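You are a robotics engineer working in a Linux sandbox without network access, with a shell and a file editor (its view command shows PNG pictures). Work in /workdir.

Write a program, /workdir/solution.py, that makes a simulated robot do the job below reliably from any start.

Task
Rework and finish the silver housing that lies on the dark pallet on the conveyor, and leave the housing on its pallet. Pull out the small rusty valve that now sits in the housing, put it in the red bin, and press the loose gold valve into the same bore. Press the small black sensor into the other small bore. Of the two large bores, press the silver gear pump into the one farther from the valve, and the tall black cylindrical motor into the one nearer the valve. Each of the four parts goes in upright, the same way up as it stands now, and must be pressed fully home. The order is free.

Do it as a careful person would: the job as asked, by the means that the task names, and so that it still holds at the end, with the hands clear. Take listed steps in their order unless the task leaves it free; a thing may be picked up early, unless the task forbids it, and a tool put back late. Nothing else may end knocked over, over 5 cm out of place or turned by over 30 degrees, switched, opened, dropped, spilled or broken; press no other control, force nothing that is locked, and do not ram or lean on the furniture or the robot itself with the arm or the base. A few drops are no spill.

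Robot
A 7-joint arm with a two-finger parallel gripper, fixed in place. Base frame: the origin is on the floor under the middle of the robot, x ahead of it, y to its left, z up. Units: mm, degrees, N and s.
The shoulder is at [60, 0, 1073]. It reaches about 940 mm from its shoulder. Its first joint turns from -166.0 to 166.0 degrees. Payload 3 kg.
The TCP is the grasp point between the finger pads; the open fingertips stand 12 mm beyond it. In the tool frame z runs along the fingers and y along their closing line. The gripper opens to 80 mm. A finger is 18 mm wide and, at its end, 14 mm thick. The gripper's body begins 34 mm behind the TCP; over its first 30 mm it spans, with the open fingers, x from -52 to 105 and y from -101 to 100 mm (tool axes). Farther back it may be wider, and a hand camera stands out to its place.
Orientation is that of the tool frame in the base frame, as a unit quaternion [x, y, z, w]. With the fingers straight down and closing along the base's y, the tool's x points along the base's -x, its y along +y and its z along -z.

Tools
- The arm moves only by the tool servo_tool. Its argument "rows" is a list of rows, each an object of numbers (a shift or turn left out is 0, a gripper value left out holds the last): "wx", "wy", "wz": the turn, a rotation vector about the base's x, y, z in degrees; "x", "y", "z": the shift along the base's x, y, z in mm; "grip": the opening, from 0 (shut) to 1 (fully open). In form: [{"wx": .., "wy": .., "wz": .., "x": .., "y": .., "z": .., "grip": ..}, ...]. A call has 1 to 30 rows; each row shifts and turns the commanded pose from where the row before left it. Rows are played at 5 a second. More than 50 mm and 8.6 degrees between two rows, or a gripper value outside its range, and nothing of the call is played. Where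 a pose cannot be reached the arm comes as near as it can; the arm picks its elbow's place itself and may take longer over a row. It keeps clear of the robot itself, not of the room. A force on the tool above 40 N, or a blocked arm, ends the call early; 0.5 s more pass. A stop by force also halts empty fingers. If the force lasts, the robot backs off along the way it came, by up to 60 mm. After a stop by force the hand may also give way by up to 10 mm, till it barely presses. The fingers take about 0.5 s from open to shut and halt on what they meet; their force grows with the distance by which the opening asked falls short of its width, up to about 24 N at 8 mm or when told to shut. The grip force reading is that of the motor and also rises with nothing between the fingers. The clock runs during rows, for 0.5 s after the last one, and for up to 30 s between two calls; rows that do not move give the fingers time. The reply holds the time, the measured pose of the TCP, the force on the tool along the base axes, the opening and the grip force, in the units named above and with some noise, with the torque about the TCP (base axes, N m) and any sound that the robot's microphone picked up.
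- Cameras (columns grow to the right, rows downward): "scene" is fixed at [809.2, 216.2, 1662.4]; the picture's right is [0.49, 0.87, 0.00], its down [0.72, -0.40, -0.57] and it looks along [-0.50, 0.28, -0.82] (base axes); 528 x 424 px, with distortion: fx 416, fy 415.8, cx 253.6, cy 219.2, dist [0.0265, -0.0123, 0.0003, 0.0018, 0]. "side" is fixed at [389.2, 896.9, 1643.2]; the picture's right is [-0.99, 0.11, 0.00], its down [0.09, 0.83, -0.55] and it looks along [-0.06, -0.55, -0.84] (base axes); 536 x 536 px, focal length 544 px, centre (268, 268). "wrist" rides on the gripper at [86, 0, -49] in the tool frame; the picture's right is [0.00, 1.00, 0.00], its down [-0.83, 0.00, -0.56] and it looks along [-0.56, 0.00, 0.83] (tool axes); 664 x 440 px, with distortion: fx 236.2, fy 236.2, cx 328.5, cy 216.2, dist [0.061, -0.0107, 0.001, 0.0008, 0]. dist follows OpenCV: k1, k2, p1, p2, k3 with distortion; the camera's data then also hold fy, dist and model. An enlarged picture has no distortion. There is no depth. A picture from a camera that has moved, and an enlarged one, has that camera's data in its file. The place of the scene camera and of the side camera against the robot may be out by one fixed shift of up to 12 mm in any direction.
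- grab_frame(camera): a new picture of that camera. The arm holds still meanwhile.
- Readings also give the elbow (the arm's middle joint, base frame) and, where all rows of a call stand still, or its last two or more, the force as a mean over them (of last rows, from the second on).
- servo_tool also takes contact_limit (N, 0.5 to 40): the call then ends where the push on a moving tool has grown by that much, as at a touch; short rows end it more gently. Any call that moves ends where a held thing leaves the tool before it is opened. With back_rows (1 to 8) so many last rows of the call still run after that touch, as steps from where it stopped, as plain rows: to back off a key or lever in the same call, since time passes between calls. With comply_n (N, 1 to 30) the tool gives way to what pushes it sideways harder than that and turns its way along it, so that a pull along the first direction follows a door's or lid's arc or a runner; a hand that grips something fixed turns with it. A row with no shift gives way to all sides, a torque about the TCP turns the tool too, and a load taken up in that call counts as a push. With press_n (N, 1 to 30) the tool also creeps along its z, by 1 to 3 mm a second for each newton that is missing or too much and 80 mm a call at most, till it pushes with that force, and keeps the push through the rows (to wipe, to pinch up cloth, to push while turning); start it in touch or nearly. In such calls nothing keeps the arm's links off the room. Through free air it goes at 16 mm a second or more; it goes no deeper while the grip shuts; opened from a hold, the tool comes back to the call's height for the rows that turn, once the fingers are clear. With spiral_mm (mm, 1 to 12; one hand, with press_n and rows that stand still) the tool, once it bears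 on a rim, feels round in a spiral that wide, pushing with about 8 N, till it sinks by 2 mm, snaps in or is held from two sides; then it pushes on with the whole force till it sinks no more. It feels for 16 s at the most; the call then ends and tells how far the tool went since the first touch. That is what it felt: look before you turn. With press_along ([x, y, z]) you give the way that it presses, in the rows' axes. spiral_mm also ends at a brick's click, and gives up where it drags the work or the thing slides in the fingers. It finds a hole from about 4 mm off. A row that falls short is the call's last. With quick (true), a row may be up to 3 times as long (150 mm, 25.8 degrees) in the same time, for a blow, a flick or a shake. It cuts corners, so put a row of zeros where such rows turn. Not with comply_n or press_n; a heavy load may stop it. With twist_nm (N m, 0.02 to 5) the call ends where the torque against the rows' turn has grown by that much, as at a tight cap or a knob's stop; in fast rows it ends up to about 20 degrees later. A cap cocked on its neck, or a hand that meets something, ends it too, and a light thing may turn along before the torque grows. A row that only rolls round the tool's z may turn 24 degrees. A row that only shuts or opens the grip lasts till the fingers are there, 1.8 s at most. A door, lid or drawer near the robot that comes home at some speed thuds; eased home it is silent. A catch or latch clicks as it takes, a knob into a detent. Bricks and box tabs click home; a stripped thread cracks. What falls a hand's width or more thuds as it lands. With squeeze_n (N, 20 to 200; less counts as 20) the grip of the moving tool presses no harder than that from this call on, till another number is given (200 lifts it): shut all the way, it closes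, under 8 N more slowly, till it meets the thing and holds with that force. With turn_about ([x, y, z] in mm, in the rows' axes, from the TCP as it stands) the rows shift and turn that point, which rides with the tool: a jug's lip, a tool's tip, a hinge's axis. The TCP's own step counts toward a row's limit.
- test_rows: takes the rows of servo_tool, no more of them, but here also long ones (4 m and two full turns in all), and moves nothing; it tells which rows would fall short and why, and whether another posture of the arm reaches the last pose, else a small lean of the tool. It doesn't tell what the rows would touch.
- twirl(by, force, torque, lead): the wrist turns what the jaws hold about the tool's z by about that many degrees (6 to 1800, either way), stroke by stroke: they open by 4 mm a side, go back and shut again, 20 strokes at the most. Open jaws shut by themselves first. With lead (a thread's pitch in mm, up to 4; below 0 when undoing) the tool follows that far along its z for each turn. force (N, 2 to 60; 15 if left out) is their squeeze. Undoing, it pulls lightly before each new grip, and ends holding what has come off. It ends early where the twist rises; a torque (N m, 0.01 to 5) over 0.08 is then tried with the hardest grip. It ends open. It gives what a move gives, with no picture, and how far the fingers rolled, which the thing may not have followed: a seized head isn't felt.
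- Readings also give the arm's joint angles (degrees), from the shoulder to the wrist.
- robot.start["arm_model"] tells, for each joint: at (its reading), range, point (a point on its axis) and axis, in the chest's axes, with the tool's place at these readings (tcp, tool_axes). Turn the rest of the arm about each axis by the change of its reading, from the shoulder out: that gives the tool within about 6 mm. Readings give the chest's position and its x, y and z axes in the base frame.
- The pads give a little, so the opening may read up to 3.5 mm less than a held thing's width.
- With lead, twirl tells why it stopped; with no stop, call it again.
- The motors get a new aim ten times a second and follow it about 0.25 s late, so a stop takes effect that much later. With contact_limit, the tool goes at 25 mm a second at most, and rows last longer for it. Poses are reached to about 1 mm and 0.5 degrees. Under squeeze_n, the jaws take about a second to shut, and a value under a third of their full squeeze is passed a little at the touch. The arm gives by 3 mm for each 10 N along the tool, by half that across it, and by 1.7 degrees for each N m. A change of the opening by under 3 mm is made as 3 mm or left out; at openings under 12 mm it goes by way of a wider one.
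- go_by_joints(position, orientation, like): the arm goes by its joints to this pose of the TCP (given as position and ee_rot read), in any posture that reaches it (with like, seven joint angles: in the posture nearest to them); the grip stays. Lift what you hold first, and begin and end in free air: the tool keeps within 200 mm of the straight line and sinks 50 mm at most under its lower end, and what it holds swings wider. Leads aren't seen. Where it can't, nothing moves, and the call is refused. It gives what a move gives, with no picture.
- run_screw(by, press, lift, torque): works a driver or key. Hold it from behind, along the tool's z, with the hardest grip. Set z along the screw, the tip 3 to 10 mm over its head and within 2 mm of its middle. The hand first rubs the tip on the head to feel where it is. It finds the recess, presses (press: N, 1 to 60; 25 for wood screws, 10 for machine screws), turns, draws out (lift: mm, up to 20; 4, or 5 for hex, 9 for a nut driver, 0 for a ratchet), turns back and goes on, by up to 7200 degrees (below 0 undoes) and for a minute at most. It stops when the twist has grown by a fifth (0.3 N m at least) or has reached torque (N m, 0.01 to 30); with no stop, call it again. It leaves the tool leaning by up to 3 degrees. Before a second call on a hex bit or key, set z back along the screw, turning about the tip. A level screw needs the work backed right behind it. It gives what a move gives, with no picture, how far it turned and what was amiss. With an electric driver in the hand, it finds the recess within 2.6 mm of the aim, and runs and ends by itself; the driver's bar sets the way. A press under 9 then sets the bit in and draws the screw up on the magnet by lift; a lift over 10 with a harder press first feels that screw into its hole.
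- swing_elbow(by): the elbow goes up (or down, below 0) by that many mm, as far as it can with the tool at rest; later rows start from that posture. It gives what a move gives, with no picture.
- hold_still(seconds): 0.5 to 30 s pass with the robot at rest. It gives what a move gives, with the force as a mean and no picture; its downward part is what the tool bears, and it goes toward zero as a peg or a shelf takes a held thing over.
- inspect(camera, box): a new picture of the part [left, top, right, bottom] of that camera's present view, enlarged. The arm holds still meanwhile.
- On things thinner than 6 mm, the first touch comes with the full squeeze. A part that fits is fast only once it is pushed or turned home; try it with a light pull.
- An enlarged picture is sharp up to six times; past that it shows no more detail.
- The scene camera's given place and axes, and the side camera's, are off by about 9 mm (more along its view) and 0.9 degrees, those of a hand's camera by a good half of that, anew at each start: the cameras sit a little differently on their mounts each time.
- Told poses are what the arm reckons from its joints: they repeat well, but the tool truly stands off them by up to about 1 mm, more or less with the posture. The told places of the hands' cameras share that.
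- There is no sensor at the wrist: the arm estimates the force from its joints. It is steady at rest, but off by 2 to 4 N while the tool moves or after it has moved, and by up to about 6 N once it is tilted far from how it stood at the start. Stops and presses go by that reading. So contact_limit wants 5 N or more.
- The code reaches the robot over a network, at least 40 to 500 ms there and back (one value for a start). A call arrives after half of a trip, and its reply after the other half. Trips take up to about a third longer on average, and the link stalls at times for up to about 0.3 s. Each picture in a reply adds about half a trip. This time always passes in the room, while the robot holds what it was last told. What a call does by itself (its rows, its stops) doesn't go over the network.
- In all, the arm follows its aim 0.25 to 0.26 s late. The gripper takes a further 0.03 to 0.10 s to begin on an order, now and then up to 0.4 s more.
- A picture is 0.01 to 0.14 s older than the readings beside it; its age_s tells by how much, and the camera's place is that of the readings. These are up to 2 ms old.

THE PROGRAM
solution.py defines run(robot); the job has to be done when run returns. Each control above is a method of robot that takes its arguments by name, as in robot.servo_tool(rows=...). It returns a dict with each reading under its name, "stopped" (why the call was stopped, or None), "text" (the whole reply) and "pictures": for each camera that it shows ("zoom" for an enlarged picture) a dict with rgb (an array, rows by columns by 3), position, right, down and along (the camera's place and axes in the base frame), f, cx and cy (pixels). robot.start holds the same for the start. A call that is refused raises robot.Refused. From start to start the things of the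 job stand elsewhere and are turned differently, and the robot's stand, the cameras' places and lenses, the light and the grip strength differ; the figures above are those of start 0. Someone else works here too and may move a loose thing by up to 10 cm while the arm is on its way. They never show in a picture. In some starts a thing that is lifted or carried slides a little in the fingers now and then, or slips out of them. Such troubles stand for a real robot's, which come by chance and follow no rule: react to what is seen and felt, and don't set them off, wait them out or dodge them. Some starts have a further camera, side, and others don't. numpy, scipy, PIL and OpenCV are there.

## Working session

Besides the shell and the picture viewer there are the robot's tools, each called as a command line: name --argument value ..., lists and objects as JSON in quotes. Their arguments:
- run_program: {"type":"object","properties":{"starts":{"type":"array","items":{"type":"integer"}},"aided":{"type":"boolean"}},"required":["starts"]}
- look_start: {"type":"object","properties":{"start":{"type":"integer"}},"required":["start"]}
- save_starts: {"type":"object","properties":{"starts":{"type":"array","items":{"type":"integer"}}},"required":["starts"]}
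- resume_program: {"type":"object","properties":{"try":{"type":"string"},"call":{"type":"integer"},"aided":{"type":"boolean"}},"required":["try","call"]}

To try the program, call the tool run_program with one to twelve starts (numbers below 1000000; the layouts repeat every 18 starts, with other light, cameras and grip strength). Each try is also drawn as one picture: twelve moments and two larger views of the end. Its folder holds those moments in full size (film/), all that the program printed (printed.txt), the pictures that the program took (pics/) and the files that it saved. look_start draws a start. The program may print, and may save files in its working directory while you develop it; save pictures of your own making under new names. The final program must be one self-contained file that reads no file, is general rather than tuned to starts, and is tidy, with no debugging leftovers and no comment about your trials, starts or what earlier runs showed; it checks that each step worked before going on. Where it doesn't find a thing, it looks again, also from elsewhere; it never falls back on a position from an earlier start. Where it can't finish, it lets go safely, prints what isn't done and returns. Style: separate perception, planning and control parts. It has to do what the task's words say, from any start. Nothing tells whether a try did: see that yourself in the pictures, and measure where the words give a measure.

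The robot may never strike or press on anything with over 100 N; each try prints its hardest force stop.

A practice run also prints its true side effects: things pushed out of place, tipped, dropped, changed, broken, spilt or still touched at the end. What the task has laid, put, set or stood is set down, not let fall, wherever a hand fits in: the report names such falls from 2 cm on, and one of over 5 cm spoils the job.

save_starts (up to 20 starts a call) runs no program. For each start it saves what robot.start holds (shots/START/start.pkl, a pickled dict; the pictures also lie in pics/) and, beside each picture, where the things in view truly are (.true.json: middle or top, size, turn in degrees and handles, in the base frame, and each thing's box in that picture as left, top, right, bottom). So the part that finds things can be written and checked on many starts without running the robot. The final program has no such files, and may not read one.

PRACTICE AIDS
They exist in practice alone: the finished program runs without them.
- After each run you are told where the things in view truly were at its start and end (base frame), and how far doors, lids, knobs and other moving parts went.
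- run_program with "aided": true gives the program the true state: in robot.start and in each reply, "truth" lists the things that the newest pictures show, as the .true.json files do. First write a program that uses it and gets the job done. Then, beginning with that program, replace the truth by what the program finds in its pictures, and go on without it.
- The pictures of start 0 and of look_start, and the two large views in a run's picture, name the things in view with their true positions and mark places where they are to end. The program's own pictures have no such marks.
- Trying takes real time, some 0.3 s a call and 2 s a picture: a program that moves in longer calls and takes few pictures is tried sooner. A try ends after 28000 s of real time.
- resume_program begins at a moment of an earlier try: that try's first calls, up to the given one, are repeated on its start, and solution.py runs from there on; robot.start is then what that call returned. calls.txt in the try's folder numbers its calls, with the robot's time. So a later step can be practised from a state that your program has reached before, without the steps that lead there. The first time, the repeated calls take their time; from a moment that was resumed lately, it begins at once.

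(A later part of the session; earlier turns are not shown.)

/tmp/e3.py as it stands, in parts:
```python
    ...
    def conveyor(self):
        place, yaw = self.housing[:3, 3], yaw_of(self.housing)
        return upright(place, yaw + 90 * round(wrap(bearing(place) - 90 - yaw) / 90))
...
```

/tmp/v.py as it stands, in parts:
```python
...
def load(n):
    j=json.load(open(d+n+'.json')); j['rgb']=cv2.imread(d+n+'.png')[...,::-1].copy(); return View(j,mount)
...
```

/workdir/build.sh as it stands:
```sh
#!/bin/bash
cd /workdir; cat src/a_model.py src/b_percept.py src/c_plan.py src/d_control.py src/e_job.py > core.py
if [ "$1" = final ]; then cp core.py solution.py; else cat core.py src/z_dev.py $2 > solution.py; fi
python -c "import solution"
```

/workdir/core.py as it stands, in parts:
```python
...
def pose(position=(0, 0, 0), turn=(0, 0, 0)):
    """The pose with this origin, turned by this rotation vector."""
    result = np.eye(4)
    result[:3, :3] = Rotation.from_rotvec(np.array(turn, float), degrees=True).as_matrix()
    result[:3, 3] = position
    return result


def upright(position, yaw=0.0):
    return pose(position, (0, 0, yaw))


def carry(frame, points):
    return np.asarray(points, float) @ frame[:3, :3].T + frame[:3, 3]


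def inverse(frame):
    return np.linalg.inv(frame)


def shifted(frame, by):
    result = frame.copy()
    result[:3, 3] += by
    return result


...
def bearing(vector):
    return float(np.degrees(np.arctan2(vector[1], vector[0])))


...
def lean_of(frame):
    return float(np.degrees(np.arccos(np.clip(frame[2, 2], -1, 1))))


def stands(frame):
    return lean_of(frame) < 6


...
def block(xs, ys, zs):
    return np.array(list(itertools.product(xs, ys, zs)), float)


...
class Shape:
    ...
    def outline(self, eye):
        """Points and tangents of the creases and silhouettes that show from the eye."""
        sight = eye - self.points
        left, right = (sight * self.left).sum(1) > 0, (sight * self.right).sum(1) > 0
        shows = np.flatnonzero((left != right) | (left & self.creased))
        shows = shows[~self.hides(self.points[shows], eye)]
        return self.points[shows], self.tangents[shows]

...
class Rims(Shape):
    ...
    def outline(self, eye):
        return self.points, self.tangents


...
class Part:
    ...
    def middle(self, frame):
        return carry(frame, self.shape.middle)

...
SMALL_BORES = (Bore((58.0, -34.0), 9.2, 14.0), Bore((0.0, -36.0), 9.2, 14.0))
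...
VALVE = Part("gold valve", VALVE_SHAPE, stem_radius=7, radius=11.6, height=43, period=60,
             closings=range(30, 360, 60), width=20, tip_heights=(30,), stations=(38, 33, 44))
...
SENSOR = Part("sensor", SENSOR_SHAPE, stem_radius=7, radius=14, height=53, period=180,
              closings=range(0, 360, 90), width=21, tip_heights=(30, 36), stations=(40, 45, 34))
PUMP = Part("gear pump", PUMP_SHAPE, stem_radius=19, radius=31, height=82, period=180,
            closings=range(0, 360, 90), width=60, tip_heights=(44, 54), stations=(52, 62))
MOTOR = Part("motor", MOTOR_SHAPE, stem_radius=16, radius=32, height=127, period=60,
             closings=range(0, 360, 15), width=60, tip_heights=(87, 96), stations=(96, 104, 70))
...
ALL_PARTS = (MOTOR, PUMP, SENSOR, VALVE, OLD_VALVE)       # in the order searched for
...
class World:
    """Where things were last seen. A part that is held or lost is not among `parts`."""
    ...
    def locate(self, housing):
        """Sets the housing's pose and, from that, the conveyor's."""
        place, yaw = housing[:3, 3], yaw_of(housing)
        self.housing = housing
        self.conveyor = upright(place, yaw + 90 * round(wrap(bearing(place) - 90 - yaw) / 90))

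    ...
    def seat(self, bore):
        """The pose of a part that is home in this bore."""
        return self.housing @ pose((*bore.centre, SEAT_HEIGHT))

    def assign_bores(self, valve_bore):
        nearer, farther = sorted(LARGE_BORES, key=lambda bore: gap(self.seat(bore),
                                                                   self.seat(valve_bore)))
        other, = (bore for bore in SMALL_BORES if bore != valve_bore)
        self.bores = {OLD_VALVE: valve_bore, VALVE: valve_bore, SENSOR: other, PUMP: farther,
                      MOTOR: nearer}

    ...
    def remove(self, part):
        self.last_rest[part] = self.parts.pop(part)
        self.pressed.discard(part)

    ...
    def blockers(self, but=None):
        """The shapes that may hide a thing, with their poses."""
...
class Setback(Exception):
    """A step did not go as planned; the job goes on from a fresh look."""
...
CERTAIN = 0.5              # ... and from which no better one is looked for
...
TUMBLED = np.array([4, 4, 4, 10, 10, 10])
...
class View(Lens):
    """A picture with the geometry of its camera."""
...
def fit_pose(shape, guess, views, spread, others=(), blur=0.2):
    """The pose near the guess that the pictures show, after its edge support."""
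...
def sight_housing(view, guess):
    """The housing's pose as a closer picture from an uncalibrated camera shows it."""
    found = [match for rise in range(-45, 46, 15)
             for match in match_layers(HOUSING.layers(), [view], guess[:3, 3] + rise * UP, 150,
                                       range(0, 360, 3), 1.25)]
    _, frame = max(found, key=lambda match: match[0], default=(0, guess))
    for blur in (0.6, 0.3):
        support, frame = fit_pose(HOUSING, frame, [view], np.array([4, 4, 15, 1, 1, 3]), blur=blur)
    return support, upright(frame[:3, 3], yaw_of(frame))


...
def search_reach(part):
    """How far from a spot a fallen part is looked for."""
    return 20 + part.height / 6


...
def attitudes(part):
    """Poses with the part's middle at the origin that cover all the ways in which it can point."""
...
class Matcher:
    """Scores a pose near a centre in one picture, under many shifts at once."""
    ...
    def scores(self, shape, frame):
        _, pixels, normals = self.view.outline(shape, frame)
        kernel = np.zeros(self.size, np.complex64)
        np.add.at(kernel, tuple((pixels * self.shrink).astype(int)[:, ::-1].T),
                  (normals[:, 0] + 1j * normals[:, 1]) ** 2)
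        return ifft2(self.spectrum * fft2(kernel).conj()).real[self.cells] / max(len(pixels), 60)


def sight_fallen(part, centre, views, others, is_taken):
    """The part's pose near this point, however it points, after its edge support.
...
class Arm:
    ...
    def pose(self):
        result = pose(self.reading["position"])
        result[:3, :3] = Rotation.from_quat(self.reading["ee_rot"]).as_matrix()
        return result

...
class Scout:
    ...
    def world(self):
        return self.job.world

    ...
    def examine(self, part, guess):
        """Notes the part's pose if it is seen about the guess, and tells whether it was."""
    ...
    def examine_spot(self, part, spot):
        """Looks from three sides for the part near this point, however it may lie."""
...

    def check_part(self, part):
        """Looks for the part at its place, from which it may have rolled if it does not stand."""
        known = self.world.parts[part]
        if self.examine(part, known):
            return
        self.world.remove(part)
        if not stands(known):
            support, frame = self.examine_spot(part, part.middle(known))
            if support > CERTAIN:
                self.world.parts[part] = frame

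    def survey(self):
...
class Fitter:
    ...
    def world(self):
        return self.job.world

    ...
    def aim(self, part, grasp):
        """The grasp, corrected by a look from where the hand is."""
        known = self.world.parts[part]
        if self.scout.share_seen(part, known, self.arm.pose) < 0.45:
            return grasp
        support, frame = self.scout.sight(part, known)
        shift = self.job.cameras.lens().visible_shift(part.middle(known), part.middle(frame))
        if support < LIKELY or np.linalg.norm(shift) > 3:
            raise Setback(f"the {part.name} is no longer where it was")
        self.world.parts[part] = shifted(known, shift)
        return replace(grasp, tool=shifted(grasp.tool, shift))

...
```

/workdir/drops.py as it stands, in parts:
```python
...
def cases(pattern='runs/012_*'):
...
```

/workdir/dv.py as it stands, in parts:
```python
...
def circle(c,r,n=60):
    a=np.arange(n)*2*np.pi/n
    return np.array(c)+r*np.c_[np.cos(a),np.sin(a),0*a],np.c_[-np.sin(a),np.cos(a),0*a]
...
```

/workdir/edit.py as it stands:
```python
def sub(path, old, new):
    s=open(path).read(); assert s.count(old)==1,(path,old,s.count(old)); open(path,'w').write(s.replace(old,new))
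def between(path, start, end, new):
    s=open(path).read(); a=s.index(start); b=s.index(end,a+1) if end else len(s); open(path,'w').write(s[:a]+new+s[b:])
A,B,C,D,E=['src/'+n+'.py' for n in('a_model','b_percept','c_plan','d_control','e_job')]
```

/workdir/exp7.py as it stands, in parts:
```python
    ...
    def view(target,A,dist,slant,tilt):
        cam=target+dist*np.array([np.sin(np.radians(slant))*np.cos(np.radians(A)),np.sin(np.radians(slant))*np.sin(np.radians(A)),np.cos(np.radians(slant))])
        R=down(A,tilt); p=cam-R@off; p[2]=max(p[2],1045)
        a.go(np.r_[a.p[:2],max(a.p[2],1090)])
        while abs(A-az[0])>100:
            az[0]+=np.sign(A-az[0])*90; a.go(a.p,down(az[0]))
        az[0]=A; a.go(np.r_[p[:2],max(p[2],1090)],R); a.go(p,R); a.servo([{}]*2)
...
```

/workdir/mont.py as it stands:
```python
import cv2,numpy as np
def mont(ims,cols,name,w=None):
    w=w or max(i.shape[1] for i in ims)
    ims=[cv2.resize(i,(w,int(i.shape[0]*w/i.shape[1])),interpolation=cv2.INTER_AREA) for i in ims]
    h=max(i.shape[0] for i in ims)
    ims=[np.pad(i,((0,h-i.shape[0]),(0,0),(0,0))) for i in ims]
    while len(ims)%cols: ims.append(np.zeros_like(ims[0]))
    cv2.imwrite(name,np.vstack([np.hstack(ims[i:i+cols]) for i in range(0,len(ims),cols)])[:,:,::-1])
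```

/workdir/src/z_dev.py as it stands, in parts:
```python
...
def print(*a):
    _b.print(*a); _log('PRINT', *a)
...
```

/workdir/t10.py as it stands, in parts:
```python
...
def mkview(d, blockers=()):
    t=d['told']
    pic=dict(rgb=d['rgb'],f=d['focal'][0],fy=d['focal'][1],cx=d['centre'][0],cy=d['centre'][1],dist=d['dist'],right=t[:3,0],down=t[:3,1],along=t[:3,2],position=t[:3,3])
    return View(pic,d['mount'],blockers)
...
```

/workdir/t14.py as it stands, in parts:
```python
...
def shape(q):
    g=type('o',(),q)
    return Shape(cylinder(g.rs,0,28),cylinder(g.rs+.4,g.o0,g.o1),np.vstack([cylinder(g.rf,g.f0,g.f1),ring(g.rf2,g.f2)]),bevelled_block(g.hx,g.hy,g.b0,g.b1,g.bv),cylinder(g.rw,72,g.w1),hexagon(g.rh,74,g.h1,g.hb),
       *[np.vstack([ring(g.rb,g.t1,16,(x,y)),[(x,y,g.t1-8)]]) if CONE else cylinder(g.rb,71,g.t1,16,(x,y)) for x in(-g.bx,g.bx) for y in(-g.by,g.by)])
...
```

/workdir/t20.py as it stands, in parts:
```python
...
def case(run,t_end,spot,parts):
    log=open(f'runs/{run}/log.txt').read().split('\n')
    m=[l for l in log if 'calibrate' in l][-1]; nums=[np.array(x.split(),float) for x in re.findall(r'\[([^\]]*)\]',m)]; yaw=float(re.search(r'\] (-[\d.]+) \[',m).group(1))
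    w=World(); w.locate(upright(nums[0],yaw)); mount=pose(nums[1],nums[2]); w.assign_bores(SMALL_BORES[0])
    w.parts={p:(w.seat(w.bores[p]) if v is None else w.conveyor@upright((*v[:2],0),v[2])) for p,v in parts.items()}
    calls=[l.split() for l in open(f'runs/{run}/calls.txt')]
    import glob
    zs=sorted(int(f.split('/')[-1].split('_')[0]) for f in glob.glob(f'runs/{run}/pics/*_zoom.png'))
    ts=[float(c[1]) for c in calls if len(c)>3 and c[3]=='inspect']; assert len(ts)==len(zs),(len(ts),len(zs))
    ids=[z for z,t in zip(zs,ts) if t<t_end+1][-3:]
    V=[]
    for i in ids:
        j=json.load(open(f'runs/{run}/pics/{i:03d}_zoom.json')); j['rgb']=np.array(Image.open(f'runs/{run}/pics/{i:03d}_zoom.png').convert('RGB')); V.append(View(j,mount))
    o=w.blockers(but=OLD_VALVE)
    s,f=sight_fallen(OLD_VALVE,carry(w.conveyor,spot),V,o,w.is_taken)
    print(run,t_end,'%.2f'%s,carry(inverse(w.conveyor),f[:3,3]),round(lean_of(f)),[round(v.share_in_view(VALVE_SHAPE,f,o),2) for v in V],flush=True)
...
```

```bash
cd /workdir; cat > replay.py <<'E'
import json,re,sys,time,glob
from core import *
from PIL import Image
np.set_printoptions(suppress=True, precision=1)
def world_of(run,parts,valve_bore=0):
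    log=open(f'runs/{run}/log.txt').read().split('\n')
    m=[l for l in log if 'calibrate' in l][1]; nums=[np.array(x.split(),float) for x in re.findall(r'\[([^\]]*)\]',m)]; yaw=float(re.search(r'\] (-[\d.]+) \[',m).group(1))
    w=World(); w.locate(upright(nums[0],yaw)); mount=pose(nums[1],nums[2]); w.assign_bores(SMALL_BORES[valve_bore])
    w.parts={p:(w.seat(w.bores[p]) if v is None else w.conveyor@upright((*v[:2],0),v[2])) for p,v in parts.items()}
    return w,mount
def views_of(run,t_end,mount,n=3):
    calls=[l.split() for l in open(f'runs/{run}/calls.txt')]
    zs=sorted(int(f.split('/')[-1].split('_')[0]) for f in glob.glob(f'runs/{run}/pics/*_zoom.png'))
    ts=[float(c[1]) for c in calls if len(c)>3 and c[3]=='inspect']; assert len(ts)==len(zs),(len(ts),len(zs))
    ids=[z for z,t in zip(zs,ts) if t<t_end+1][-n:]
    V=[]
    for i in ids:
        j=json.load(open(f'runs/{run}/pics/{i:03d}_zoom.json')); j['rgb']=np.array(Image.open(f'runs/{run}/pics/{i:03d}_zoom.png').convert('RGB')); V.append(View(j,mount))
    return V
def draw(view,shape,f,others=(),tag=''):
    im=(255*(view.rgb/255)**.7).astype(np.uint8)
    for q in view.outline(shape,f,others)[1]: cv2.circle(im,tuple(np.round(q*16).astype(int).tolist()),14,(255,0,255),-1,cv2.LINE_AA,4)
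    cv2.putText(im,tag,(4,22),0,.7,(0,255,0),2); return im
E
cat > t22.py <<'E'
from replay import *
from mont import mont
run='030_start245'
w,mount=world_of(run,{MOTOR:(-80,95,60),SENSOR:None,VALVE:None})
V=views_of(run,862.5,mount); o=w.blockers(but=PUMP)
best=[]
c=carry(w.conveyor,(5,-110,30))
for att in attitudes(PUMP):
    if 75<=lean_of(att)<=105:
        pass
t0=time.time()
for spot in ((5,-110,30),(5,-115,45),(20,-120,55)):
    s,f=sight_fallen(PUMP,carry(w.conveyor,spot),V,o,w.is_taken)
    print(spot,'%.2f'%s,carry(inverse(w.conveyor),PUMP.middle(f)),lean_of(f),time.time()-t0)
    best+= [draw(v,PUMP.shape,f,o,'%.2f'%s) for v in V]
mont(best,3,'view/a.png',500)
E
OMP_NUM_THREADS=1 python t22.py
```

```text
(5, -110, 30) 0.21 [ -13.4 -112.8   21.9] 133.87217269839238 23.821192741394043
(5, -115, 45) 0.20 [ -12.9 -114.6   22.1] 136.39519882188515 47.34895181655884
(20, -120, 55) 0.20 [   6.1 -113.7   32.4] 151.74778216477054 71.41283869743347
```

View /workdir/view/a.png

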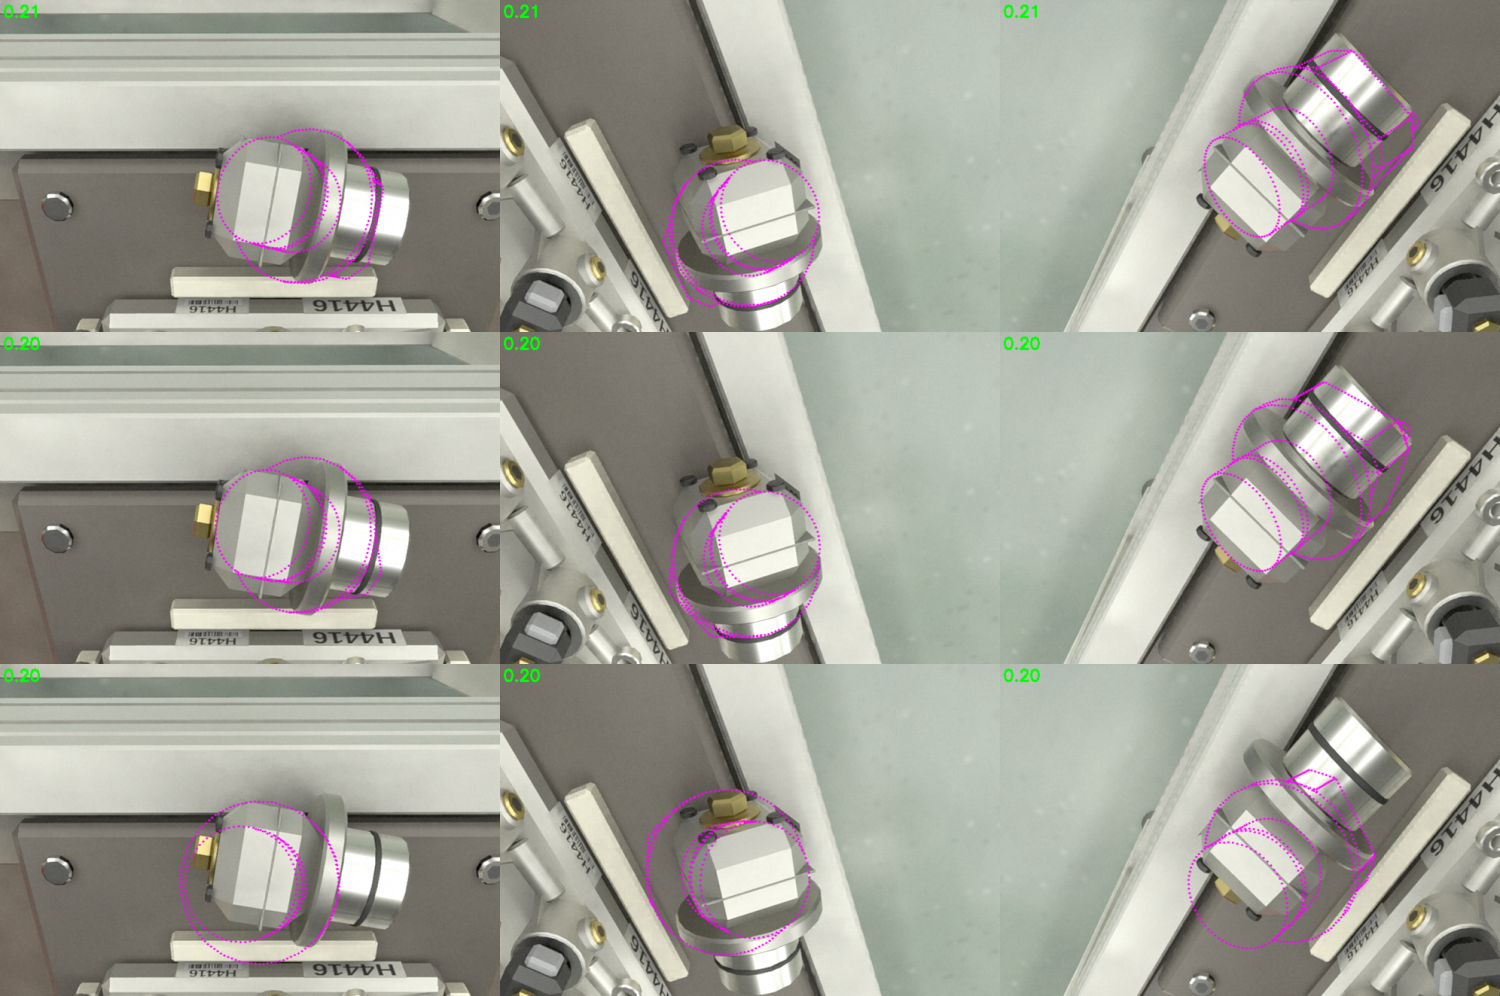

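```bash
cd /workdir; cat > t22.py <<'E'
from replay import *
from mont import mont
run='030_start245'
w,mount=world_of(run,{MOTOR:(-80,95,60),SENSOR:None,VALVE:None})
V=views_of(run,862.5,mount); o=w.blockers(but=PUMP)
part=PUMP
centre=carry(w.conveyor,(-12,-108,30))
cell, reach = part.height / 32, search_reach(part)
steps = np.arange(-reach, reach, cell)
shifts = block(steps, steps, steps[np.abs(steps) < 22])
matchers = [Matcher(view, centre, cell, shifts) for view in V]
fits=[]
for att in attitudes(part):
    frame=shifted(att,centre); sc=sum(m.scores(part.shape,frame) for m in matchers)
    fits.append((sc.max(),shifted(frame,shifts[sc.argmax()])))
fits.sort(key=lambda f:-f[0])
def d(f):
    g=inverse(w.conveyor)@f; return PUMP.middle(g), round(lean_of(g)), round(bearing(g[:3,2]))
for s,f in fits[:8]: print('%.2f'%s,*d(f))
print()
k=[(i,s,f) for i,(s,f) in enumerate(fits) if abs(lean_of(f)-90)<8][:8]
ims=[]
for i,s,f in k:
    r=[]
    for blur in (cell/2,cell/4,.2):
        su,f=fit_pose(part.shape,f,V,TUMBLED,o,blur); r.append(round(su,2))
    print(i,'%.2f'%s,r,*d(f))
    if len(ims)<6: ims+=[draw(v,PUMP.shape,f,o,'%.2f'%su) for v in V]
mont(ims,3,'view/a.png',620)
E
OMP_NUM_THREADS=1 python t22.py
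```

```text
1.08 [ -12.  -108.5   11.7] 135 130
1.06 [ -12.  -108.5   11.7] 135 130
1.04 [ -12.  -108.5   11.7] 135 130
1.03 [   2.5 -108.5    9.1] 150 105
1.03 [   2.5 -108.5    9.1] 150 105
1.02 [   2.5 -108.5    9.1] 150 105
1.02 [   2.5 -112.1   11.7] 150 105
1.01 [   2.5 -112.1   11.7] 150 105

136 0.66 [np.float64(0.42), np.float64(0.49), np.float64(0.46)] [  -6.6 -118.8   28. ] 90 -11
138 0.65 [np.float64(0.5), np.float64(0.64), np.float64(0.67)] [  -6.6 -118.8   28. ] 90 -10
139 0.65 [np.float64(0.4), np.float64(0.48), np.float64(0.46)] [  -6.6 -118.8   28. ] 90 -11
172 0.62 [np.float64(0.18), np.float64(0.16), np.float64(0.1)] [  -4.7 -121.3   38.8] 79 -78
173 0.62 [np.float64(0.5), np.float64(0.64), np.float64(0.67)] [  -6.6 -118.8   28. ] 90 -10
209 0.60 [np.float64(0.16), np.float64(0.12), np.float64(0.07)] [  -4.8 -115.2   39.4] 88 -93
242 0.58 [np.float64(0.17), np.float64(0.13), np.float64(0.07)] [  -5.9 -118.7   35. ] 86 -72
252 0.58 [np.float64(0.17), np.float64(0.13), np.float64(0.08)] [  -5.5 -118.3   36.8] 80 -90
```

View /workdir/view/a.png

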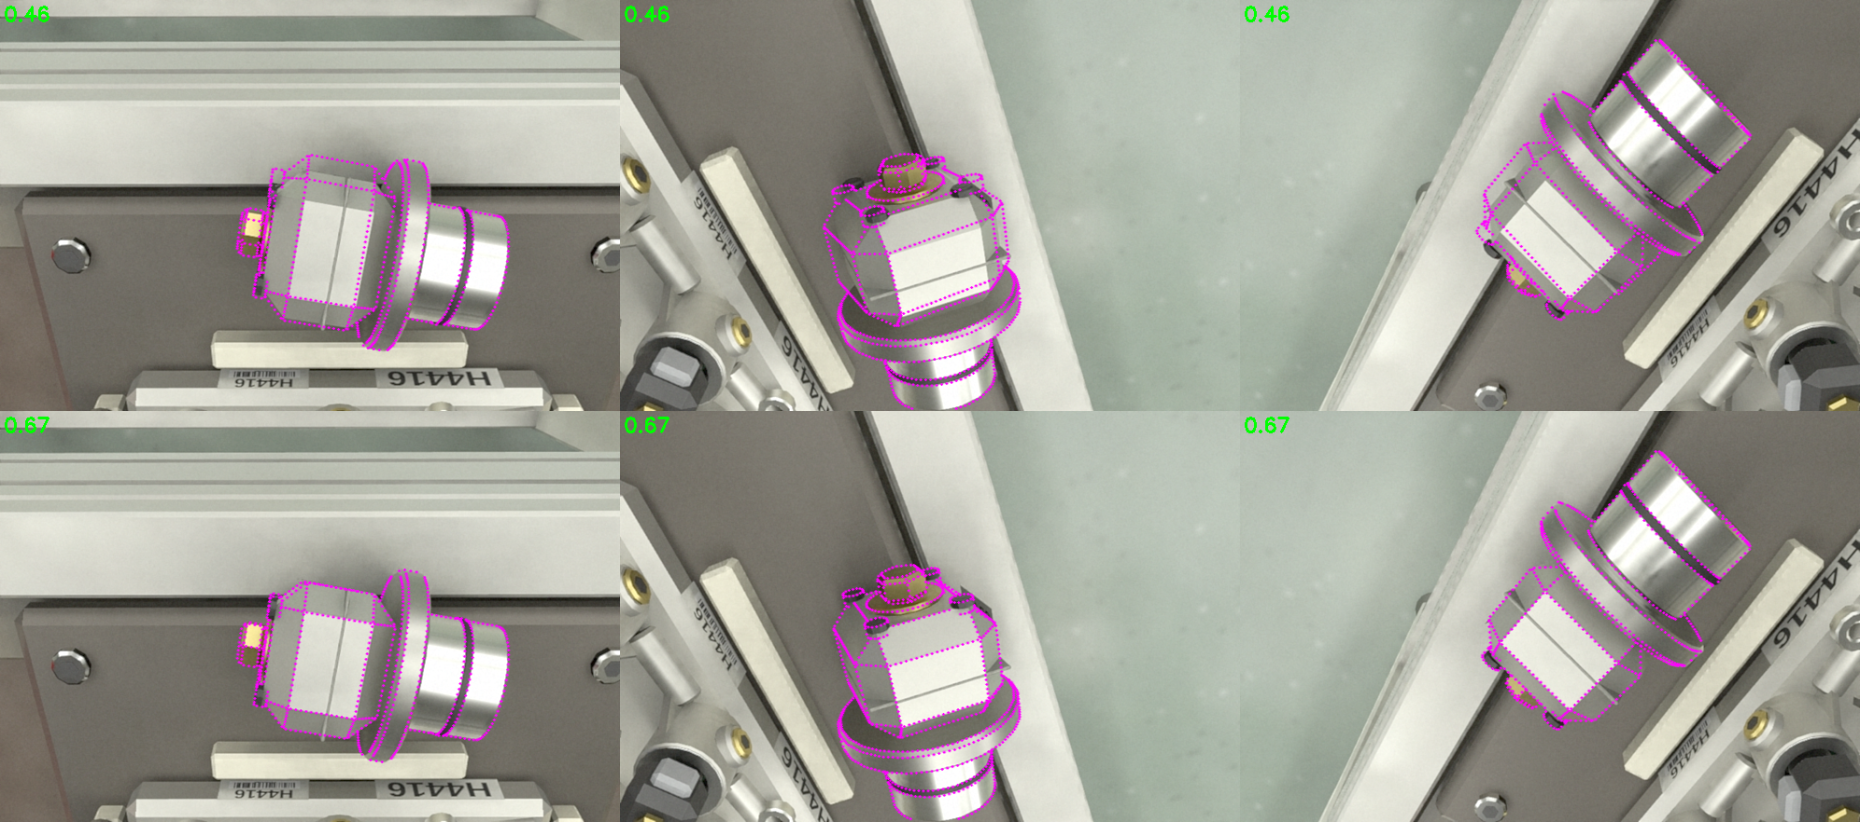

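```bash
cd /workdir; cat drops.py; cat > t23.py <<'E'
from drops import *
import replay
import time,sys,pickle
np.set_printoptions(suppress=True, precision=1)
known={i:(s,f) for k in (0,1) for i,s,f in pickle.load(open(f'fallen{k}.pkl','rb'))}
def allcases():
    for i,(s,p,t,w,c,D) in enumerate(cases()):
        if i in known and known[i][0]>.4: yield (f'{s}',p,[mkview(v) for v in c['near']],w,known[i][1])
    run='030_start245'; w,mount=replay.world_of(run,{MOTOR:(-80,95,60),SENSOR:None,VALVE:None})
    V=replay.views_of(run,862.5,mount); o=w.blockers(but=PUMP)
    best=max((fit_pose(PUMP.shape,fit_pose(PUMP.shape,w.conveyor@pose((-6.6,-118.8,28),(0,0,-10))@pose(turn=(0,90,0))@upright(-PUMP.shape.middle,r),V,TUMBLED,o,1)[1],V,TUMBLED,o) for r in range(0,180,30)),key=lambda f:f[0])
    yield '245',PUMP,V,w,best[1]
if __name__=='__main__':
  rng=np.random.default_rng(0); out=[]
  for n,(name,part,V,w,true) in enumerate(allcases()):
    centre=part.middle(true)+rng.uniform(-10,10,3)
    if n%2!=int(sys.argv[1]): continue
    cell, reach = part.height / 32, search_reach(part)
    steps = np.arange(-reach, reach, cell); shifts = block(steps, steps, steps[np.abs(steps) < 22])
    ms=[Matcher(v,centre,cell,shifts) for v in V]; rows=[]
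    for att in attitudes(part):
        fr=shifted(att,centre); cnt=[max(len(v.outline(part.shape,fr)[0]),60) for v in V]; S=[m.scores(part.shape,fr) for m in ms]
        r=[]
        for pw in (0,.5,1):
            sc=sum(s*c**pw for s,c in zip(S,cnt)); r.append((sc.max(),shifted(fr,shifts[sc.argmax()])))
        rows.append(r)
    out.append((name,part.name,true,rows)); print(name,part.name,flush=True)
  pickle.dump(out,open(f'rank{sys.argv[1]}.pkl','wb'))
E
(OMP_NUM_THREADS=1 python t23.py 0 > /tmp/o0 2>&1 & OMP_NUM_THREADS=1 python t23.py 1 > /tmp/o1 2>&1; wait); tail -n 3 /tmp/o0 /tmp/o1; wc -l /tmp/o0 /tmp/o1
```

```text
import pickle, glob, numpy as np
from core import *
from t10 import mkview, draw, PARTS
NAMES={'rusty valve': 'rusty valve with a torn seal', 'gold valve': 'non-return valve', 'sensor': 'clutch sensor', 'gear pump': 'gear pump', 'motor': 'pump motor'}
def cases(pattern='runs/012_*'):
    for f in sorted(glob.glob(pattern+'/drops.pkl')):
        D=pickle.load(open(f,'rb'))
        for c in D['cases']:
            t=c['truth'].get(NAMES[c['part']])
            if not t: continue
            w=World(parts={PARTS[n]:fr for n,fr in c['known'].items()},bin=D['bin']); w.locate(D['housing']); w.assign_bores(SMALL_BORES[0])
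            yield f.split('/')[1][9:],PARTS[c['part']],t,w,c,D
==> /tmp/o0 <==
30 rusty valve
35 rusty valve
35 gold valve

==> /tmp/o1 <==
34 rusty valve
35 gear pump
245 gear pump
  9 /tmp/o0
  9 /tmp/o1
 18 total
```

```bash
cd /workdir; cat > t24.py <<'E'
from core import *
import pickle
P={p.name:p for p in ALL_PARTS}
for k in (0,1):
  for name,pn,true,rows in pickle.load(open(f'rank{k}.pkl','rb')):
    p=P[pn]; nr=len(range(0,p.period,30)); res=[]
    def ok(f): return f[:3,2]@true[:3,2]>np.cos(np.radians(20)) and np.linalg.norm(p.middle(f)-p.middle(true))<p.height/6
    for j in range(3):
        L=[r[j] for r in rows]
        a=sorted(L,key=lambda x:-x[0]); r1=next((i for i,x in enumerate(a) if ok(x[1])),-1)
        B=[max(L[i:i+nr],key=lambda x:x[0]) for i in range(0,len(L),nr)]
        a=sorted(B,key=lambda x:-x[0]); r2=next((i for i,x in enumerate(a) if ok(x[1])),-1)
        res.append((r1,r2))
    print('%4s %-12s lean %3.0f'%(name,pn,lean_of(true)),res,len(rows))
E
python t24.py
```

```text
  20 rusty valve  lean  81 [(1, 1), (0, 0), (0, 0)] 364
  20 gold valve   lean  83 [(0, 0), (0, 0), (0, 0)] 364
  23 rusty valve  lean  84 [(1, 1), (0, 0), (0, 0)] 364
  23 motor        lean  90 [(0, 0), (0, 0), (0, 0)] 364
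  27 rusty valve  lean   0 [(2, 2), (3, 4), (10, 8)] 364
  29 sensor       lean  90 [(1, 1), (2, 1), (1, 1)] 1092
  30 rusty valve  lean  84 [(0, 0), (0, 0), (0, 0)] 364
  35 rusty valve  lean  84 [(24, 17), (19, 13), (14, 10)] 364
  35 gold valve   lean 180 [(0, 0), (0, 0), (0, 0)] 364
  20 sensor       lean  90 [(20, 10), (11, 7), (7, 6)] 1092
  20 gear pump    lean  61 [(61, 14), (5, 2), (0, 0)] 1092
  23 gold valve   lean  81 [(3, 2), (1, 1), (3, 3)] 364
  24 rusty valve  lean  84 [(4, 3), (0, 0), (0, 0)] 364
  29 rusty valve  lean   0 [(0, 0), (0, 0), (1, 1)] 364
  29 gold valve   lean  84 [(0, 0), (0, 0), (0, 0)] 364
  34 rusty valve  lean  84 [(0, 0), (0, 0), (0, 0)] 364
  35 gear pump    lean  90 [(0, 0), (0, 0), (0, 0)] 1092
 245 gear pump    lean  90 [(105, 20), (18, 6), (3, 2)] 1092
```

```bash
cd /workdir; cat > /tmp/x.py <<'E'
from edit import *
sub(B,"""        return ifft2(self.spectrum * fft2(kernel).conj()).real[self.cells] / max(len(pixels), 60)""",
"""        match = ifft2(self.spectrum * fft2(kernel).conj()).real[self.cells]
        return match / np.sqrt(max(len(pixels), 60))""")
sub(E,'''    def check_part(self, part):
        """Looks for the part at its place, from which it may have rolled if it does not stand."""
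        known = self.world.parts[part]
        if self.examine(part, known):
            return
        self.world.remove(part)
        if not stands(known):
            support, frame = self.examine_spot(part, part.middle(known))
            if support > CERTAIN:
                self.world.parts[part] = frame
''','''    def relocate(self, part):
        """Forgets the part's pose and looks for it anew near its place."""
        spot = part.middle(self.world.parts[part])
        self.world.remove(part)
        support, frame = self.examine_spot(part, spot)
        if support > CERTAIN:
            self.world.parts[part] = frame

    def check_part(self, part):
        if not self.examine(part, self.world.parts[part]):
            self.relocate(part)
''')
sub(E,'''np.linalg.norm(shift) > 3:
            raise Setback(''','''np.linalg.norm(shift) > 3:
            self.scout.relocate(part)
            raise Setback(''')
E
PYTHONPATH=. python /tmp/x.py; ./build.sh dev; for s in 244; do echo == $s; grep -n "MAKE_ROOM\|PRINT\|move cost\|NEXT\|!!\|INJECTED\|sight_fallen" runs/030_start$s/log.txt | cut -c1-200; done
```

```text
== 244
16:  85.9 NEXT rusty valve cpu0.5
21:  97.9 move cost 0.7 True 20 35 [58.1 -34.5 64.0 az255.4 t-0.0 r0.0] [281.6 0.3 -19.6 az240.4 t-0.0 r0.0] cpu0.2
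27: 113.2 move cost 0.6 True 20 35 [57.8 -34.4 99.1 az255.5 t0.1 r0.3] [281.2 0.6 -19.5 az240.5 t0.1 r0.3] cpu0.1
28: 117.8   !! [236.7 -5.9 111.5 az243.2 t0.1 r0.1] ['heard: thud']
29: 117.8 INJECTED rusty valve [236.7 -5.9 111.5 az243.2 t0.1 r0.1]
30: 118.9 PRINT Setback: injected drop of the rusty valve
46: 200.8   sight_fallen rusty valve 0.66 (227.9 -44.7 -58.3|y-111 l82.5) moved -1.0 err [-0.7  1.  -2.1] tilt 84 #23 cpu10.6
47: 200.8 NEXT gold valve cpu0.2
48: 200.8 move cost 0.2 True 20 35 [79.5 93.7 41.7 az195.7 t-0.0 r0.0] [58.0 -34.4 64.0 az195.7 t0.0 r-0.0] cpu0.0
54: 233.4 move cost 0.1 True 20 35 [80.2 95.0 76.4 az195.7 t0.2 r0.3] [57.9 -34.5 64.1 az195.7 t-0.2 r-0.4] cpu0.0
55: 237.3 INJECTED gold valve [61.9 -8.5 111.9 az195.6 t-0.2 r-0.4]
56: 238.4 PRINT Setback: injected drop of the gold valve
71: 326.0   sight_fallen gold valve 0.18 (167.1 -83.3 15.4|y151 l165.9) moved -1.0 err [ -38.  -124.9   51.9] tilt 84 #39 cpu11.8
72: 352.1   sight_fallen gold valve 0.18 (152.0 46.0 10.0|y129 l101.4) moved -1.0 err [ 33.6 -35.9  63.2] tilt 84 #40 cpu11.3
73: 377.3   sight_fallen gold valve 0.34 (191.8 -48.8 -66.3|y17 l97.3) moved -1.0 err [ -10.4 -127.6  -11.6] tilt 84 #41 cpu12.1
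74: 403.3   sight_fallen gold valve 0.19 (84.8 114.8 20.2|y178 l145.6) moved -1.0 err [53.8 73.2 59.9] tilt 84 #42 cpu13.8
75: 431.0   sight_fallen gold valve 0.19 (77.0 129.1 -27.1|y6 l49.1) moved -1.0 err [49.5 78.7 44.4] tilt 84 #43 cpu12.1
76: 457.0   sight_fallen gold valve 0.19 (51.7 97.9 17.6|y64 l99.8) moved -1.0 err [-8.2 76.5 71.3] tilt 84 #44 cpu12.4
77: 483.3   sight_fallen gold valve 0.20 (102.6 100.5 13.9|y-100 l144.4) moved -1.0 err [50.8 68.1 53.8] tilt 84 #45 cpu12.9
86: 534.5 NEXT sensor cpu0.2
87: 534.5 move cost 0.1 True 21 40 [77.0 -109.6 41.7 az205.4 t-0.0 r0.0] [-0.1 -36.4 64.0 az205.4 t-0.0 r-0.0] cpu0.0
93: 549.0 move cost 0.1 True 21 40 [76.1 -109.3 77.2 az205.2 t0.0 r0.1] [-0.1 -36.4 63.7 az205.2 t-0.1 r0.1] cpu0.0
94: 552.6 INJECTED sensor [22.7 -58.6 112.1 az205.1 t0.0 r0.1]
95: 553.6 PRINT Setback: injected drop of the sensor
110: 632.1   sight_fallen gold valve 0.37 (38.9 -99.2 -9.1|y121 l78.4) moved -1.0 err [-124.8  -26.2   52.6] tilt 84 #69 cpu7.0
111: 653.0   sight_fallen gold valve 0.22 (47.8 -104.0 12.4|y150 l70.7) moved -1.0 err [-123.7  -35.2   76.9] tilt 84 #70 cpu6.9
112: 673.7   sight_fallen gold valve 0.22 (58.0 -115.5 15.1|y-171 l144.3) moved -1.0 err [-129.3  -75.7   55. ] tilt 84 #71 cpu6.6
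113: 694.2   sight_fallen gold valve 0.20 (96.8 -106.2 46.8|y-39 l108.6) moved -1.0 err [-114.5  -69.8   97.3] tilt 84 #72 cpu6.8
114: 714.9   sight_fallen gold valve 0.18 (141.3 -7.5 -17.8|y-114 l77.0) moved -1.0 err [-17.6 -33.2  44.4] tilt 84 #73 cpu7.3
115: 736.1   sight_fallen gold valve 0.19 (76.4 116.5 7.3|y170 l119.9) moved -1.0 err [53.3 75.1 54. ] tilt 84 #74 cpu8.1
116: 755.1   sight_fallen gold valve 0.20 (123.8 -126.7 -32.4|y-164 l102.1) moved -1.0 err [ -83.8 -105.2   20.4] tilt 84 #75 cpu7.8
117: 779.8   sight_fallen gold valve 0.36 (124.9 -18.5 -53.3|y-148 l97.4) moved -1.0 err [-12.9 -24.6   1.3] tilt 84 #76 cpu8.2
118: 802.1   sight_fallen gold valve 0.17 (77.3 130.4 -27.3|y7 l50.6) moved -1.0 err [50.4 79.  43.7] tilt 84 #77 cpu7.8
119: 823.7   sight_fallen gold valve 0.14 (108.9 93.6 36.5|y-41 l148.7) moved -1.0 err [47.4 58.2 75.5] tilt 84 #78 cpu8.6
120: 846.2   sight_fallen gold valve 0.18 (98.4 97.4 21.5|y-84 l139.9) moved -1.0 err [54.  61.  62.4] tilt 84 #79 cpu7.9
129: 894.7 NEXT sensor cpu0.1
130: 894.7 move cost 0.1 True 21 40 [65.9 -99.1 41.6 az206.0 t-0.0 r0.0] [-0.2 -36.4 64.0 az206.0 t-0.0 r-0.0] cpu0.0
136: 911.5 move cost 0.1 True 21 40 [65.0 -98.7 76.5 az205.9 t-0.0 r-0.1] [0.2 -35.7 63.6 az205.9 t-0.0 r-0.1] cpu0.0
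158:1013.4   sight_fallen gold valve 0.21 (8.2 -1.0 60.6|y-17 l89.7) moved -1.0 err [-111.4   39.9  118.1] tilt 84 #106 cpu7.3
159:1034.6   sight_fallen gold valve 0.26 (108.3 -86.1 -3.7|y10 l94.3) moved -1.0 err [-96.1 -95.7  52. ] tilt 84 #107 cpu9.2
160:1057.7   sight_fallen gold valve 0.17 (116.6 -89.8 51.1|y-4 l82.8) moved -1.0 err [ -93.  -103.8  111.1] tilt 84 #108 cpu8.8
161:1080.3   sight_fallen gold valve 0.36 (39.4 -100.1 -7.7|y85 l73.0) moved -1.0 err [-125.4  -27.5   55.9] tilt 84 #109 cpu8.8
162:1103.0   sight_fallen gold valve 0.19 (112.6 12.9 -36.7|y-160 l167.5) moved -1.0 err [ -3.9 -12.2  -0.3] tilt 84 #110 cpu8.6
163:1125.6   sight_fallen gold valve 0.27 (-6.0 -18.8 16.4|y19 l104.3) moved -1.0 err [-130.    32.9   68.5] tilt 84 #111 cpu8.7
164:1148.2   sight_fallen gold valve 0.17 (170.2 -22.4 0.7|y103 l71.6) moved -1.0 err [ 18.3 -61.   64.9] tilt 84 #112 cpu10.1
165:1172.3   sight_fallen gold valve 0.19 (188.6 -58.2 25.6|y45 l136.8) moved -1.0 err [ -14.9 -127.    67.3] tilt 84 #113 cpu10.7
166:1196.9   sight_fallen gold valve 0.22 (100.7 -111.7 18.9|y116 l160.5) moved -1.0 err [-102.  -100.2   56. ] tilt 84 #114 cpu10.3
167:1221.0   sight_fallen gold valve 0.22 (31.7 -12.3 23.4|y-3 l89.7) moved -1.0 err [-99.   10.7  80.9] tilt 84 #115 cpu9.1
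168:1244.2   sight_fallen gold valve 0.19 (165.5 -26.1 -28.7|y-143 l107.1) moved -1.0 err [  9.9 -58.9  22.3] tilt 84 #116 cpu9.2
169:1267.2   sight_fallen gold valve 0.30 (193.9 -48.4 -69.1|y31 l97.3) moved -1.0 err [  -8.5 -128.8  -14.4] tilt 84 #117 cpu8.9
170:1290.0   sight_fallen gold valve 0.19 (99.9 101.3 12.8|y-106 l159.1) moved -1.0 err [51.  63.  50.1] tilt 84 #118 cpu9.0
171:1312.9   sight_fallen gold valve 0.19 (53.5 98.2 16.4|y135 l100.0) moved -1.0 err [-7.2 75.9 70. ] tilt 84 #119 cpu9.4
172:1336.2   sight_fallen gold valve 0.20 (65.3 112.9 -3.2|y81 l87.0) moved -1.0 err [43.1 76.2 55.3] tilt 84 #120 cpu8.4
181:1381.4 NEXT gear pump cpu0.1
182:1381.4 move cost 0.2 True 60 74 [-80.1 -95.5 55.7 az225.5 t-0.0 r0.0] [-45.0 4.5 78.0 az240.5 t-0.0 r-0.0] cpu0.0
188:1399.3 move cost 0.2 True 60 74 [-81.3 -94.5 91.1 az225.5 t0.0 r0.1] [-45.2 4.9 77.6 az240.5 t-0.1 r0.0] cpu0.0
189:1403.1 INJECTED gear pump [-57.3 -25.8 125.6 az235.7 t0.3 r0.1]
190:1404.1 PRINT Setback: injected drop of the gear pump
213:1504.5 NEXT gear pump cpu0.1
214:1504.5 move cost 0.6 True 60 74 [-73.2 -75.0 57.0 az229.2 t-10.0 r0.0] [-45.0 4.7 79.4 az229.2 t-10.0 r-0.0] cpu0.0
220:1523.1 move cost 0.0 True 60 74 [-74.5 -73.5 92.6 az229.2 t-10.2 r0.1] [-44.7 4.1 79.1 az229.2 t-9.9 r-0.5] cpu0.0
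250:1650.8 NEXT motor cpu0.0
251:1650.8 move cost 0.0 True 60 76 [-80.0 94.0 98.7 az226.1 t-0.0 r0.0] [34.5 17.5 121.0 az226.1 t-0.0 r0.0] cpu0.0
257:1668.4 move cost 0.0 True 60 76 [-79.7 95.9 133.1 az226.2 t0.2 r-0.1] [34.3 18.0 120.8 az226.2 t-0.1 r0.0] cpu0.0
258:1672.9   !! [-5.2 44.4 222.8 az226.2 t0.1 r-0.0] ['heard: thud']
259:1672.9 INJECTED motor [-5.2 44.4 222.8 az226.2 t0.1 r-0.0]
260:1673.9 PRINT Setback: injected drop of the motor
282:1768.3   sight_fallen motor 0.75 (-191.5 150.8 15.8|y-138 l91.7) moved -1.0 err [0.3 1.2 1.3] tilt 91 #200 cpu6.4
291:1819.2 NEXT motor cpu0.0
293:1819.2 move cost 24.6 False 32 42 [-192.0 155.8 18.6 az411.2 t35.0 r-0.0] [42.8 -149.0 33.8 az351.2 t36.7 r-0.0] cpu0.8
294:1819.2 MAKE_ROOM motor False cpu3.3
302:1856.1 move cost 18.8 False 32 42 [-192.0 155.5 53.6 az411.0 t35.2 r-0.3] [42.1 -149.7 33.5 az350.9 t57.4 r-0.2] cpu0.0
305:1875.2   !! [33.5 -152.1 105.2 az350.5 t58.1 r-0.3] ['stopped in row 13: the force on the tool passed its limit at 53 N (the readings are from after the stop); the commanded pose is now the measur
306:1875.2 PRINT Setback: a move was stopped: stopped in row 13: the force on the tool passed its limit at 53 N (the readings are from after the stop); the commanded pose is now the measured one
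308:1877.7 move cost 17.5 False 32 42 [33.5 -151.7 134.4 az350.8 t58.4 r-0.2] [42.0 -149.6 33.5 az350.8 t57.4 r-0.2] cpu0.0
309:1879.7   !! [32.5 -152.9 104.4 az350.5 t59.1 r-0.3] ['stopped in row 5: the force on the tool passed its limit at 44 N (the readings are from after the stop); the commanded pose is now the measure
310:1879.7 PRINT Setback: a move was stopped: stopped in row 5: the force on the tool passed its limit at 44 N (the readings are from after the stop); the commanded pose is now the measured one
312:1882.2 move cost 17.5 False 32 42 [33.4 -152.0 133.3 az350.6 t58.9 r-0.2] [41.9 -149.5 33.5 az350.6 t57.4 r-0.3] cpu0.0
313:1884.2   !! [32.2 -152.4 104.0 az350.3 t59.4 r-0.8] ['stopped in row 5: the force on the tool passed its limit at 45 N (the readings are from after the stop); the commanded pose is now the measure
314:1884.2 PRINT Setback: a move was stopped: stopped in row 5: the force on the tool passed its limit at 45 N (the readings are from after the stop); the commanded pose is now the measured one
316:1886.7 move cost 17.5 False 32 42 [33.2 -152.3 132.6 az350.3 t59.4 r-0.7] [41.7 -149.2 33.5 az350.3 t57.4 r-0.7] cpu0.0
317:1888.7   !! [32.8 -150.9 97.1 az350.4 t59.2 r-0.7] ['stopped in row 6: the force on the tool passed its limit at 46 N (the readings are from after the stop); the commanded pose is now the measured
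318:1888.7 PRINT Setback: a move was stopped: stopped in row 6: the force on the tool passed its limit at 46 N (the readings are from after the stop); the commanded pose is now the measured one
320:1891.2 move cost 17.5 False 32 42 [33.1 -150.0 126.9 az350.3 t58.9 r-0.7] [41.7 -149.2 33.5 az350.3 t57.4 r-0.7] cpu0.0
321:1893.0   !! [32.6 -150.2 105.3 az350.2 t59.5 r-0.6] ['stopped in row 4: the force on the tool passed its limit at 50 N (the readings are from after the stop); the commanded pose is now the measure
322:1893.0 PRINT Setback: a move was stopped: stopped in row 4: the force on the tool passed its limit at 50 N (the readings are from after the stop); the commanded pose is now the measured one
324:1895.5 move cost 17.5 False 32 42 [32.4 -150.3 135.4 az350.4 t59.4 r-0.6] [41.8 -149.3 33.5 az350.4 t57.4 r-0.6] cpu0.0
325:1897.3   !! [35.0 -150.3 106.4 az350.4 t59.3 r-0.4] ['stopped in row 4: the force on the tool passed its limit at 46 N (the readings are from after the stop); the commanded pose is now the measure
326:1897.3 PRINT Not done: motor, gold valve
```

```bash
cd /workdir; ls runs/030_start244/film; sed -n 291,312p runs/030_start244/log.txt | cut -c1-200; tail -3 runs/030_start244/calls.txt | cut -c1-300
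```

```text
00_0s.png
01_47s.png
02_97s.png
03_154s.png
04_250s.png
05_421s.png
06_653s.png
07_813s.png
08_1003s.png
09_1257s.png
10_1553s.png
11_1897s.png
1819.2 NEXT motor cpu0.0
1819.2   cannot follow
1819.2 move cost 24.6 False 32 42 [-192.0 155.8 18.6 az411.2 t35.0 r-0.0] [42.8 -149.0 33.8 az351.2 t36.7 r-0.0] cpu0.8
1819.2 MAKE_ROOM motor False cpu3.3
1833.0   sight_part motor 0.80 (-190.7 151.3 15.8|y-138 l91.7) moved 1.0 err [1.2 0.9 1.3] tilt 91 #209 cpu0.1
1843.1   feel False [-193.1 155.7 72.9 az411.1 t35.1 r0.3] goal [-191.2 156.3 72.7 az411.2 t35.0 r-0.0] [-0.4, -1.4, -2.3] 41.8
1844.7   sight_part motor 0.76 (-191.3 150.5 15.8|y-138 l91.7) moved 1.0 err [0.4 0.6 1.3] tilt 91 #210 cpu0.1
1849.6   feel False [-192.0 154.8 17.4 az411.6 t35.1 r0.2] goal [-191.6 155.5 18.6 az411.2 t35.0 r-0.0] [-0.8, -1.4, -3.1] 41.8
1854.0   grip 0 31.2 [-191.6 155.2 18.1 az411.1 t34.4 r-0.1]
1856.1   held 12 motor 0.32 (-191.5 151.0 31.2|y-94 l99.7) foot change [  0.1   0.1 -20. ] err [ 4.   2.5 -8.1] tilt 112 #211 cpu0.2
1856.1   held 60 motor 0.77 (-191.8 150.9 52.6|y-88 l112.2) foot change [-0.2  0.2  1.4] err [ 1.3  0.7 -0. ] tilt 113 #212 cpu0.7
1856.1 move cost 18.8 False 32 42 [-192.0 155.5 53.6 az411.0 t35.2 r-0.3] [42.1 -149.7 33.5 az350.9 t57.4 r-0.2] cpu0.0
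1870.5   held 12 motor 0.05 (38.8 -152.0 208.9|y133 l90.2) foot change [0. 0. 0.] err [41.  -7.1 56.1] tilt 166 #213 cpu0.2
1870.5   held 60 motor 0.35 (38.2 -152.4 207.6|y-146 l146.4) foot change [-0.6  0.1 -1.3] err [13.3 -2.7  2.1] tilt 166 #214 cpu0.8
1875.2   !! [33.5 -152.1 105.2 az350.5 t58.1 r-0.3] ['stopped in row 13: the force on the tool passed its limit at 53 N (the readings are from after the stop); the commanded pose is now the measured o
1875.2 PRINT Setback: a move was stopped: stopped in row 13: the force on the tool passed its limit at 53 N (the readings are from after the stop); the commanded pose is now the measured one
1876.0   grip 0 30.8 [33.2 -152.4 105.1 az350.6 t58.2 r-0.3]
1877.7 move cost 17.5 False 32 42 [33.5 -151.7 134.4 az350.8 t58.4 r-0.2] [42.0 -149.6 33.5 az350.8 t57.4 r-0.2] cpu0.0
1879.7   !! [32.5 -152.9 104.4 az350.5 t59.1 r-0.3] ['stopped in row 5: the force on the tool passed its limit at 44 N (the readings are from after the stop); the commanded pose is now the measured on
1879.7 PRINT Setback: a move was stopped: stopped in row 5: the force on the tool passed its limit at 44 N (the readings are from after the stop); the commanded pose is now the measured one
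1880.5   grip 0 30.8 [32.5 -153.1 104.4 az350.5 t59.1 r-0.2]
1882.2 move cost 17.5 False 32 42 [33.4 -152.0 133.3 az350.6 t58.9 r-0.2] [41.9 -149.5 33.5 az350.6 t57.4 r-0.3] cpu0.0
894 1895.5 s servo_tool
895 1895.9 s test_rows
896 1897.3 s servo_tool
```

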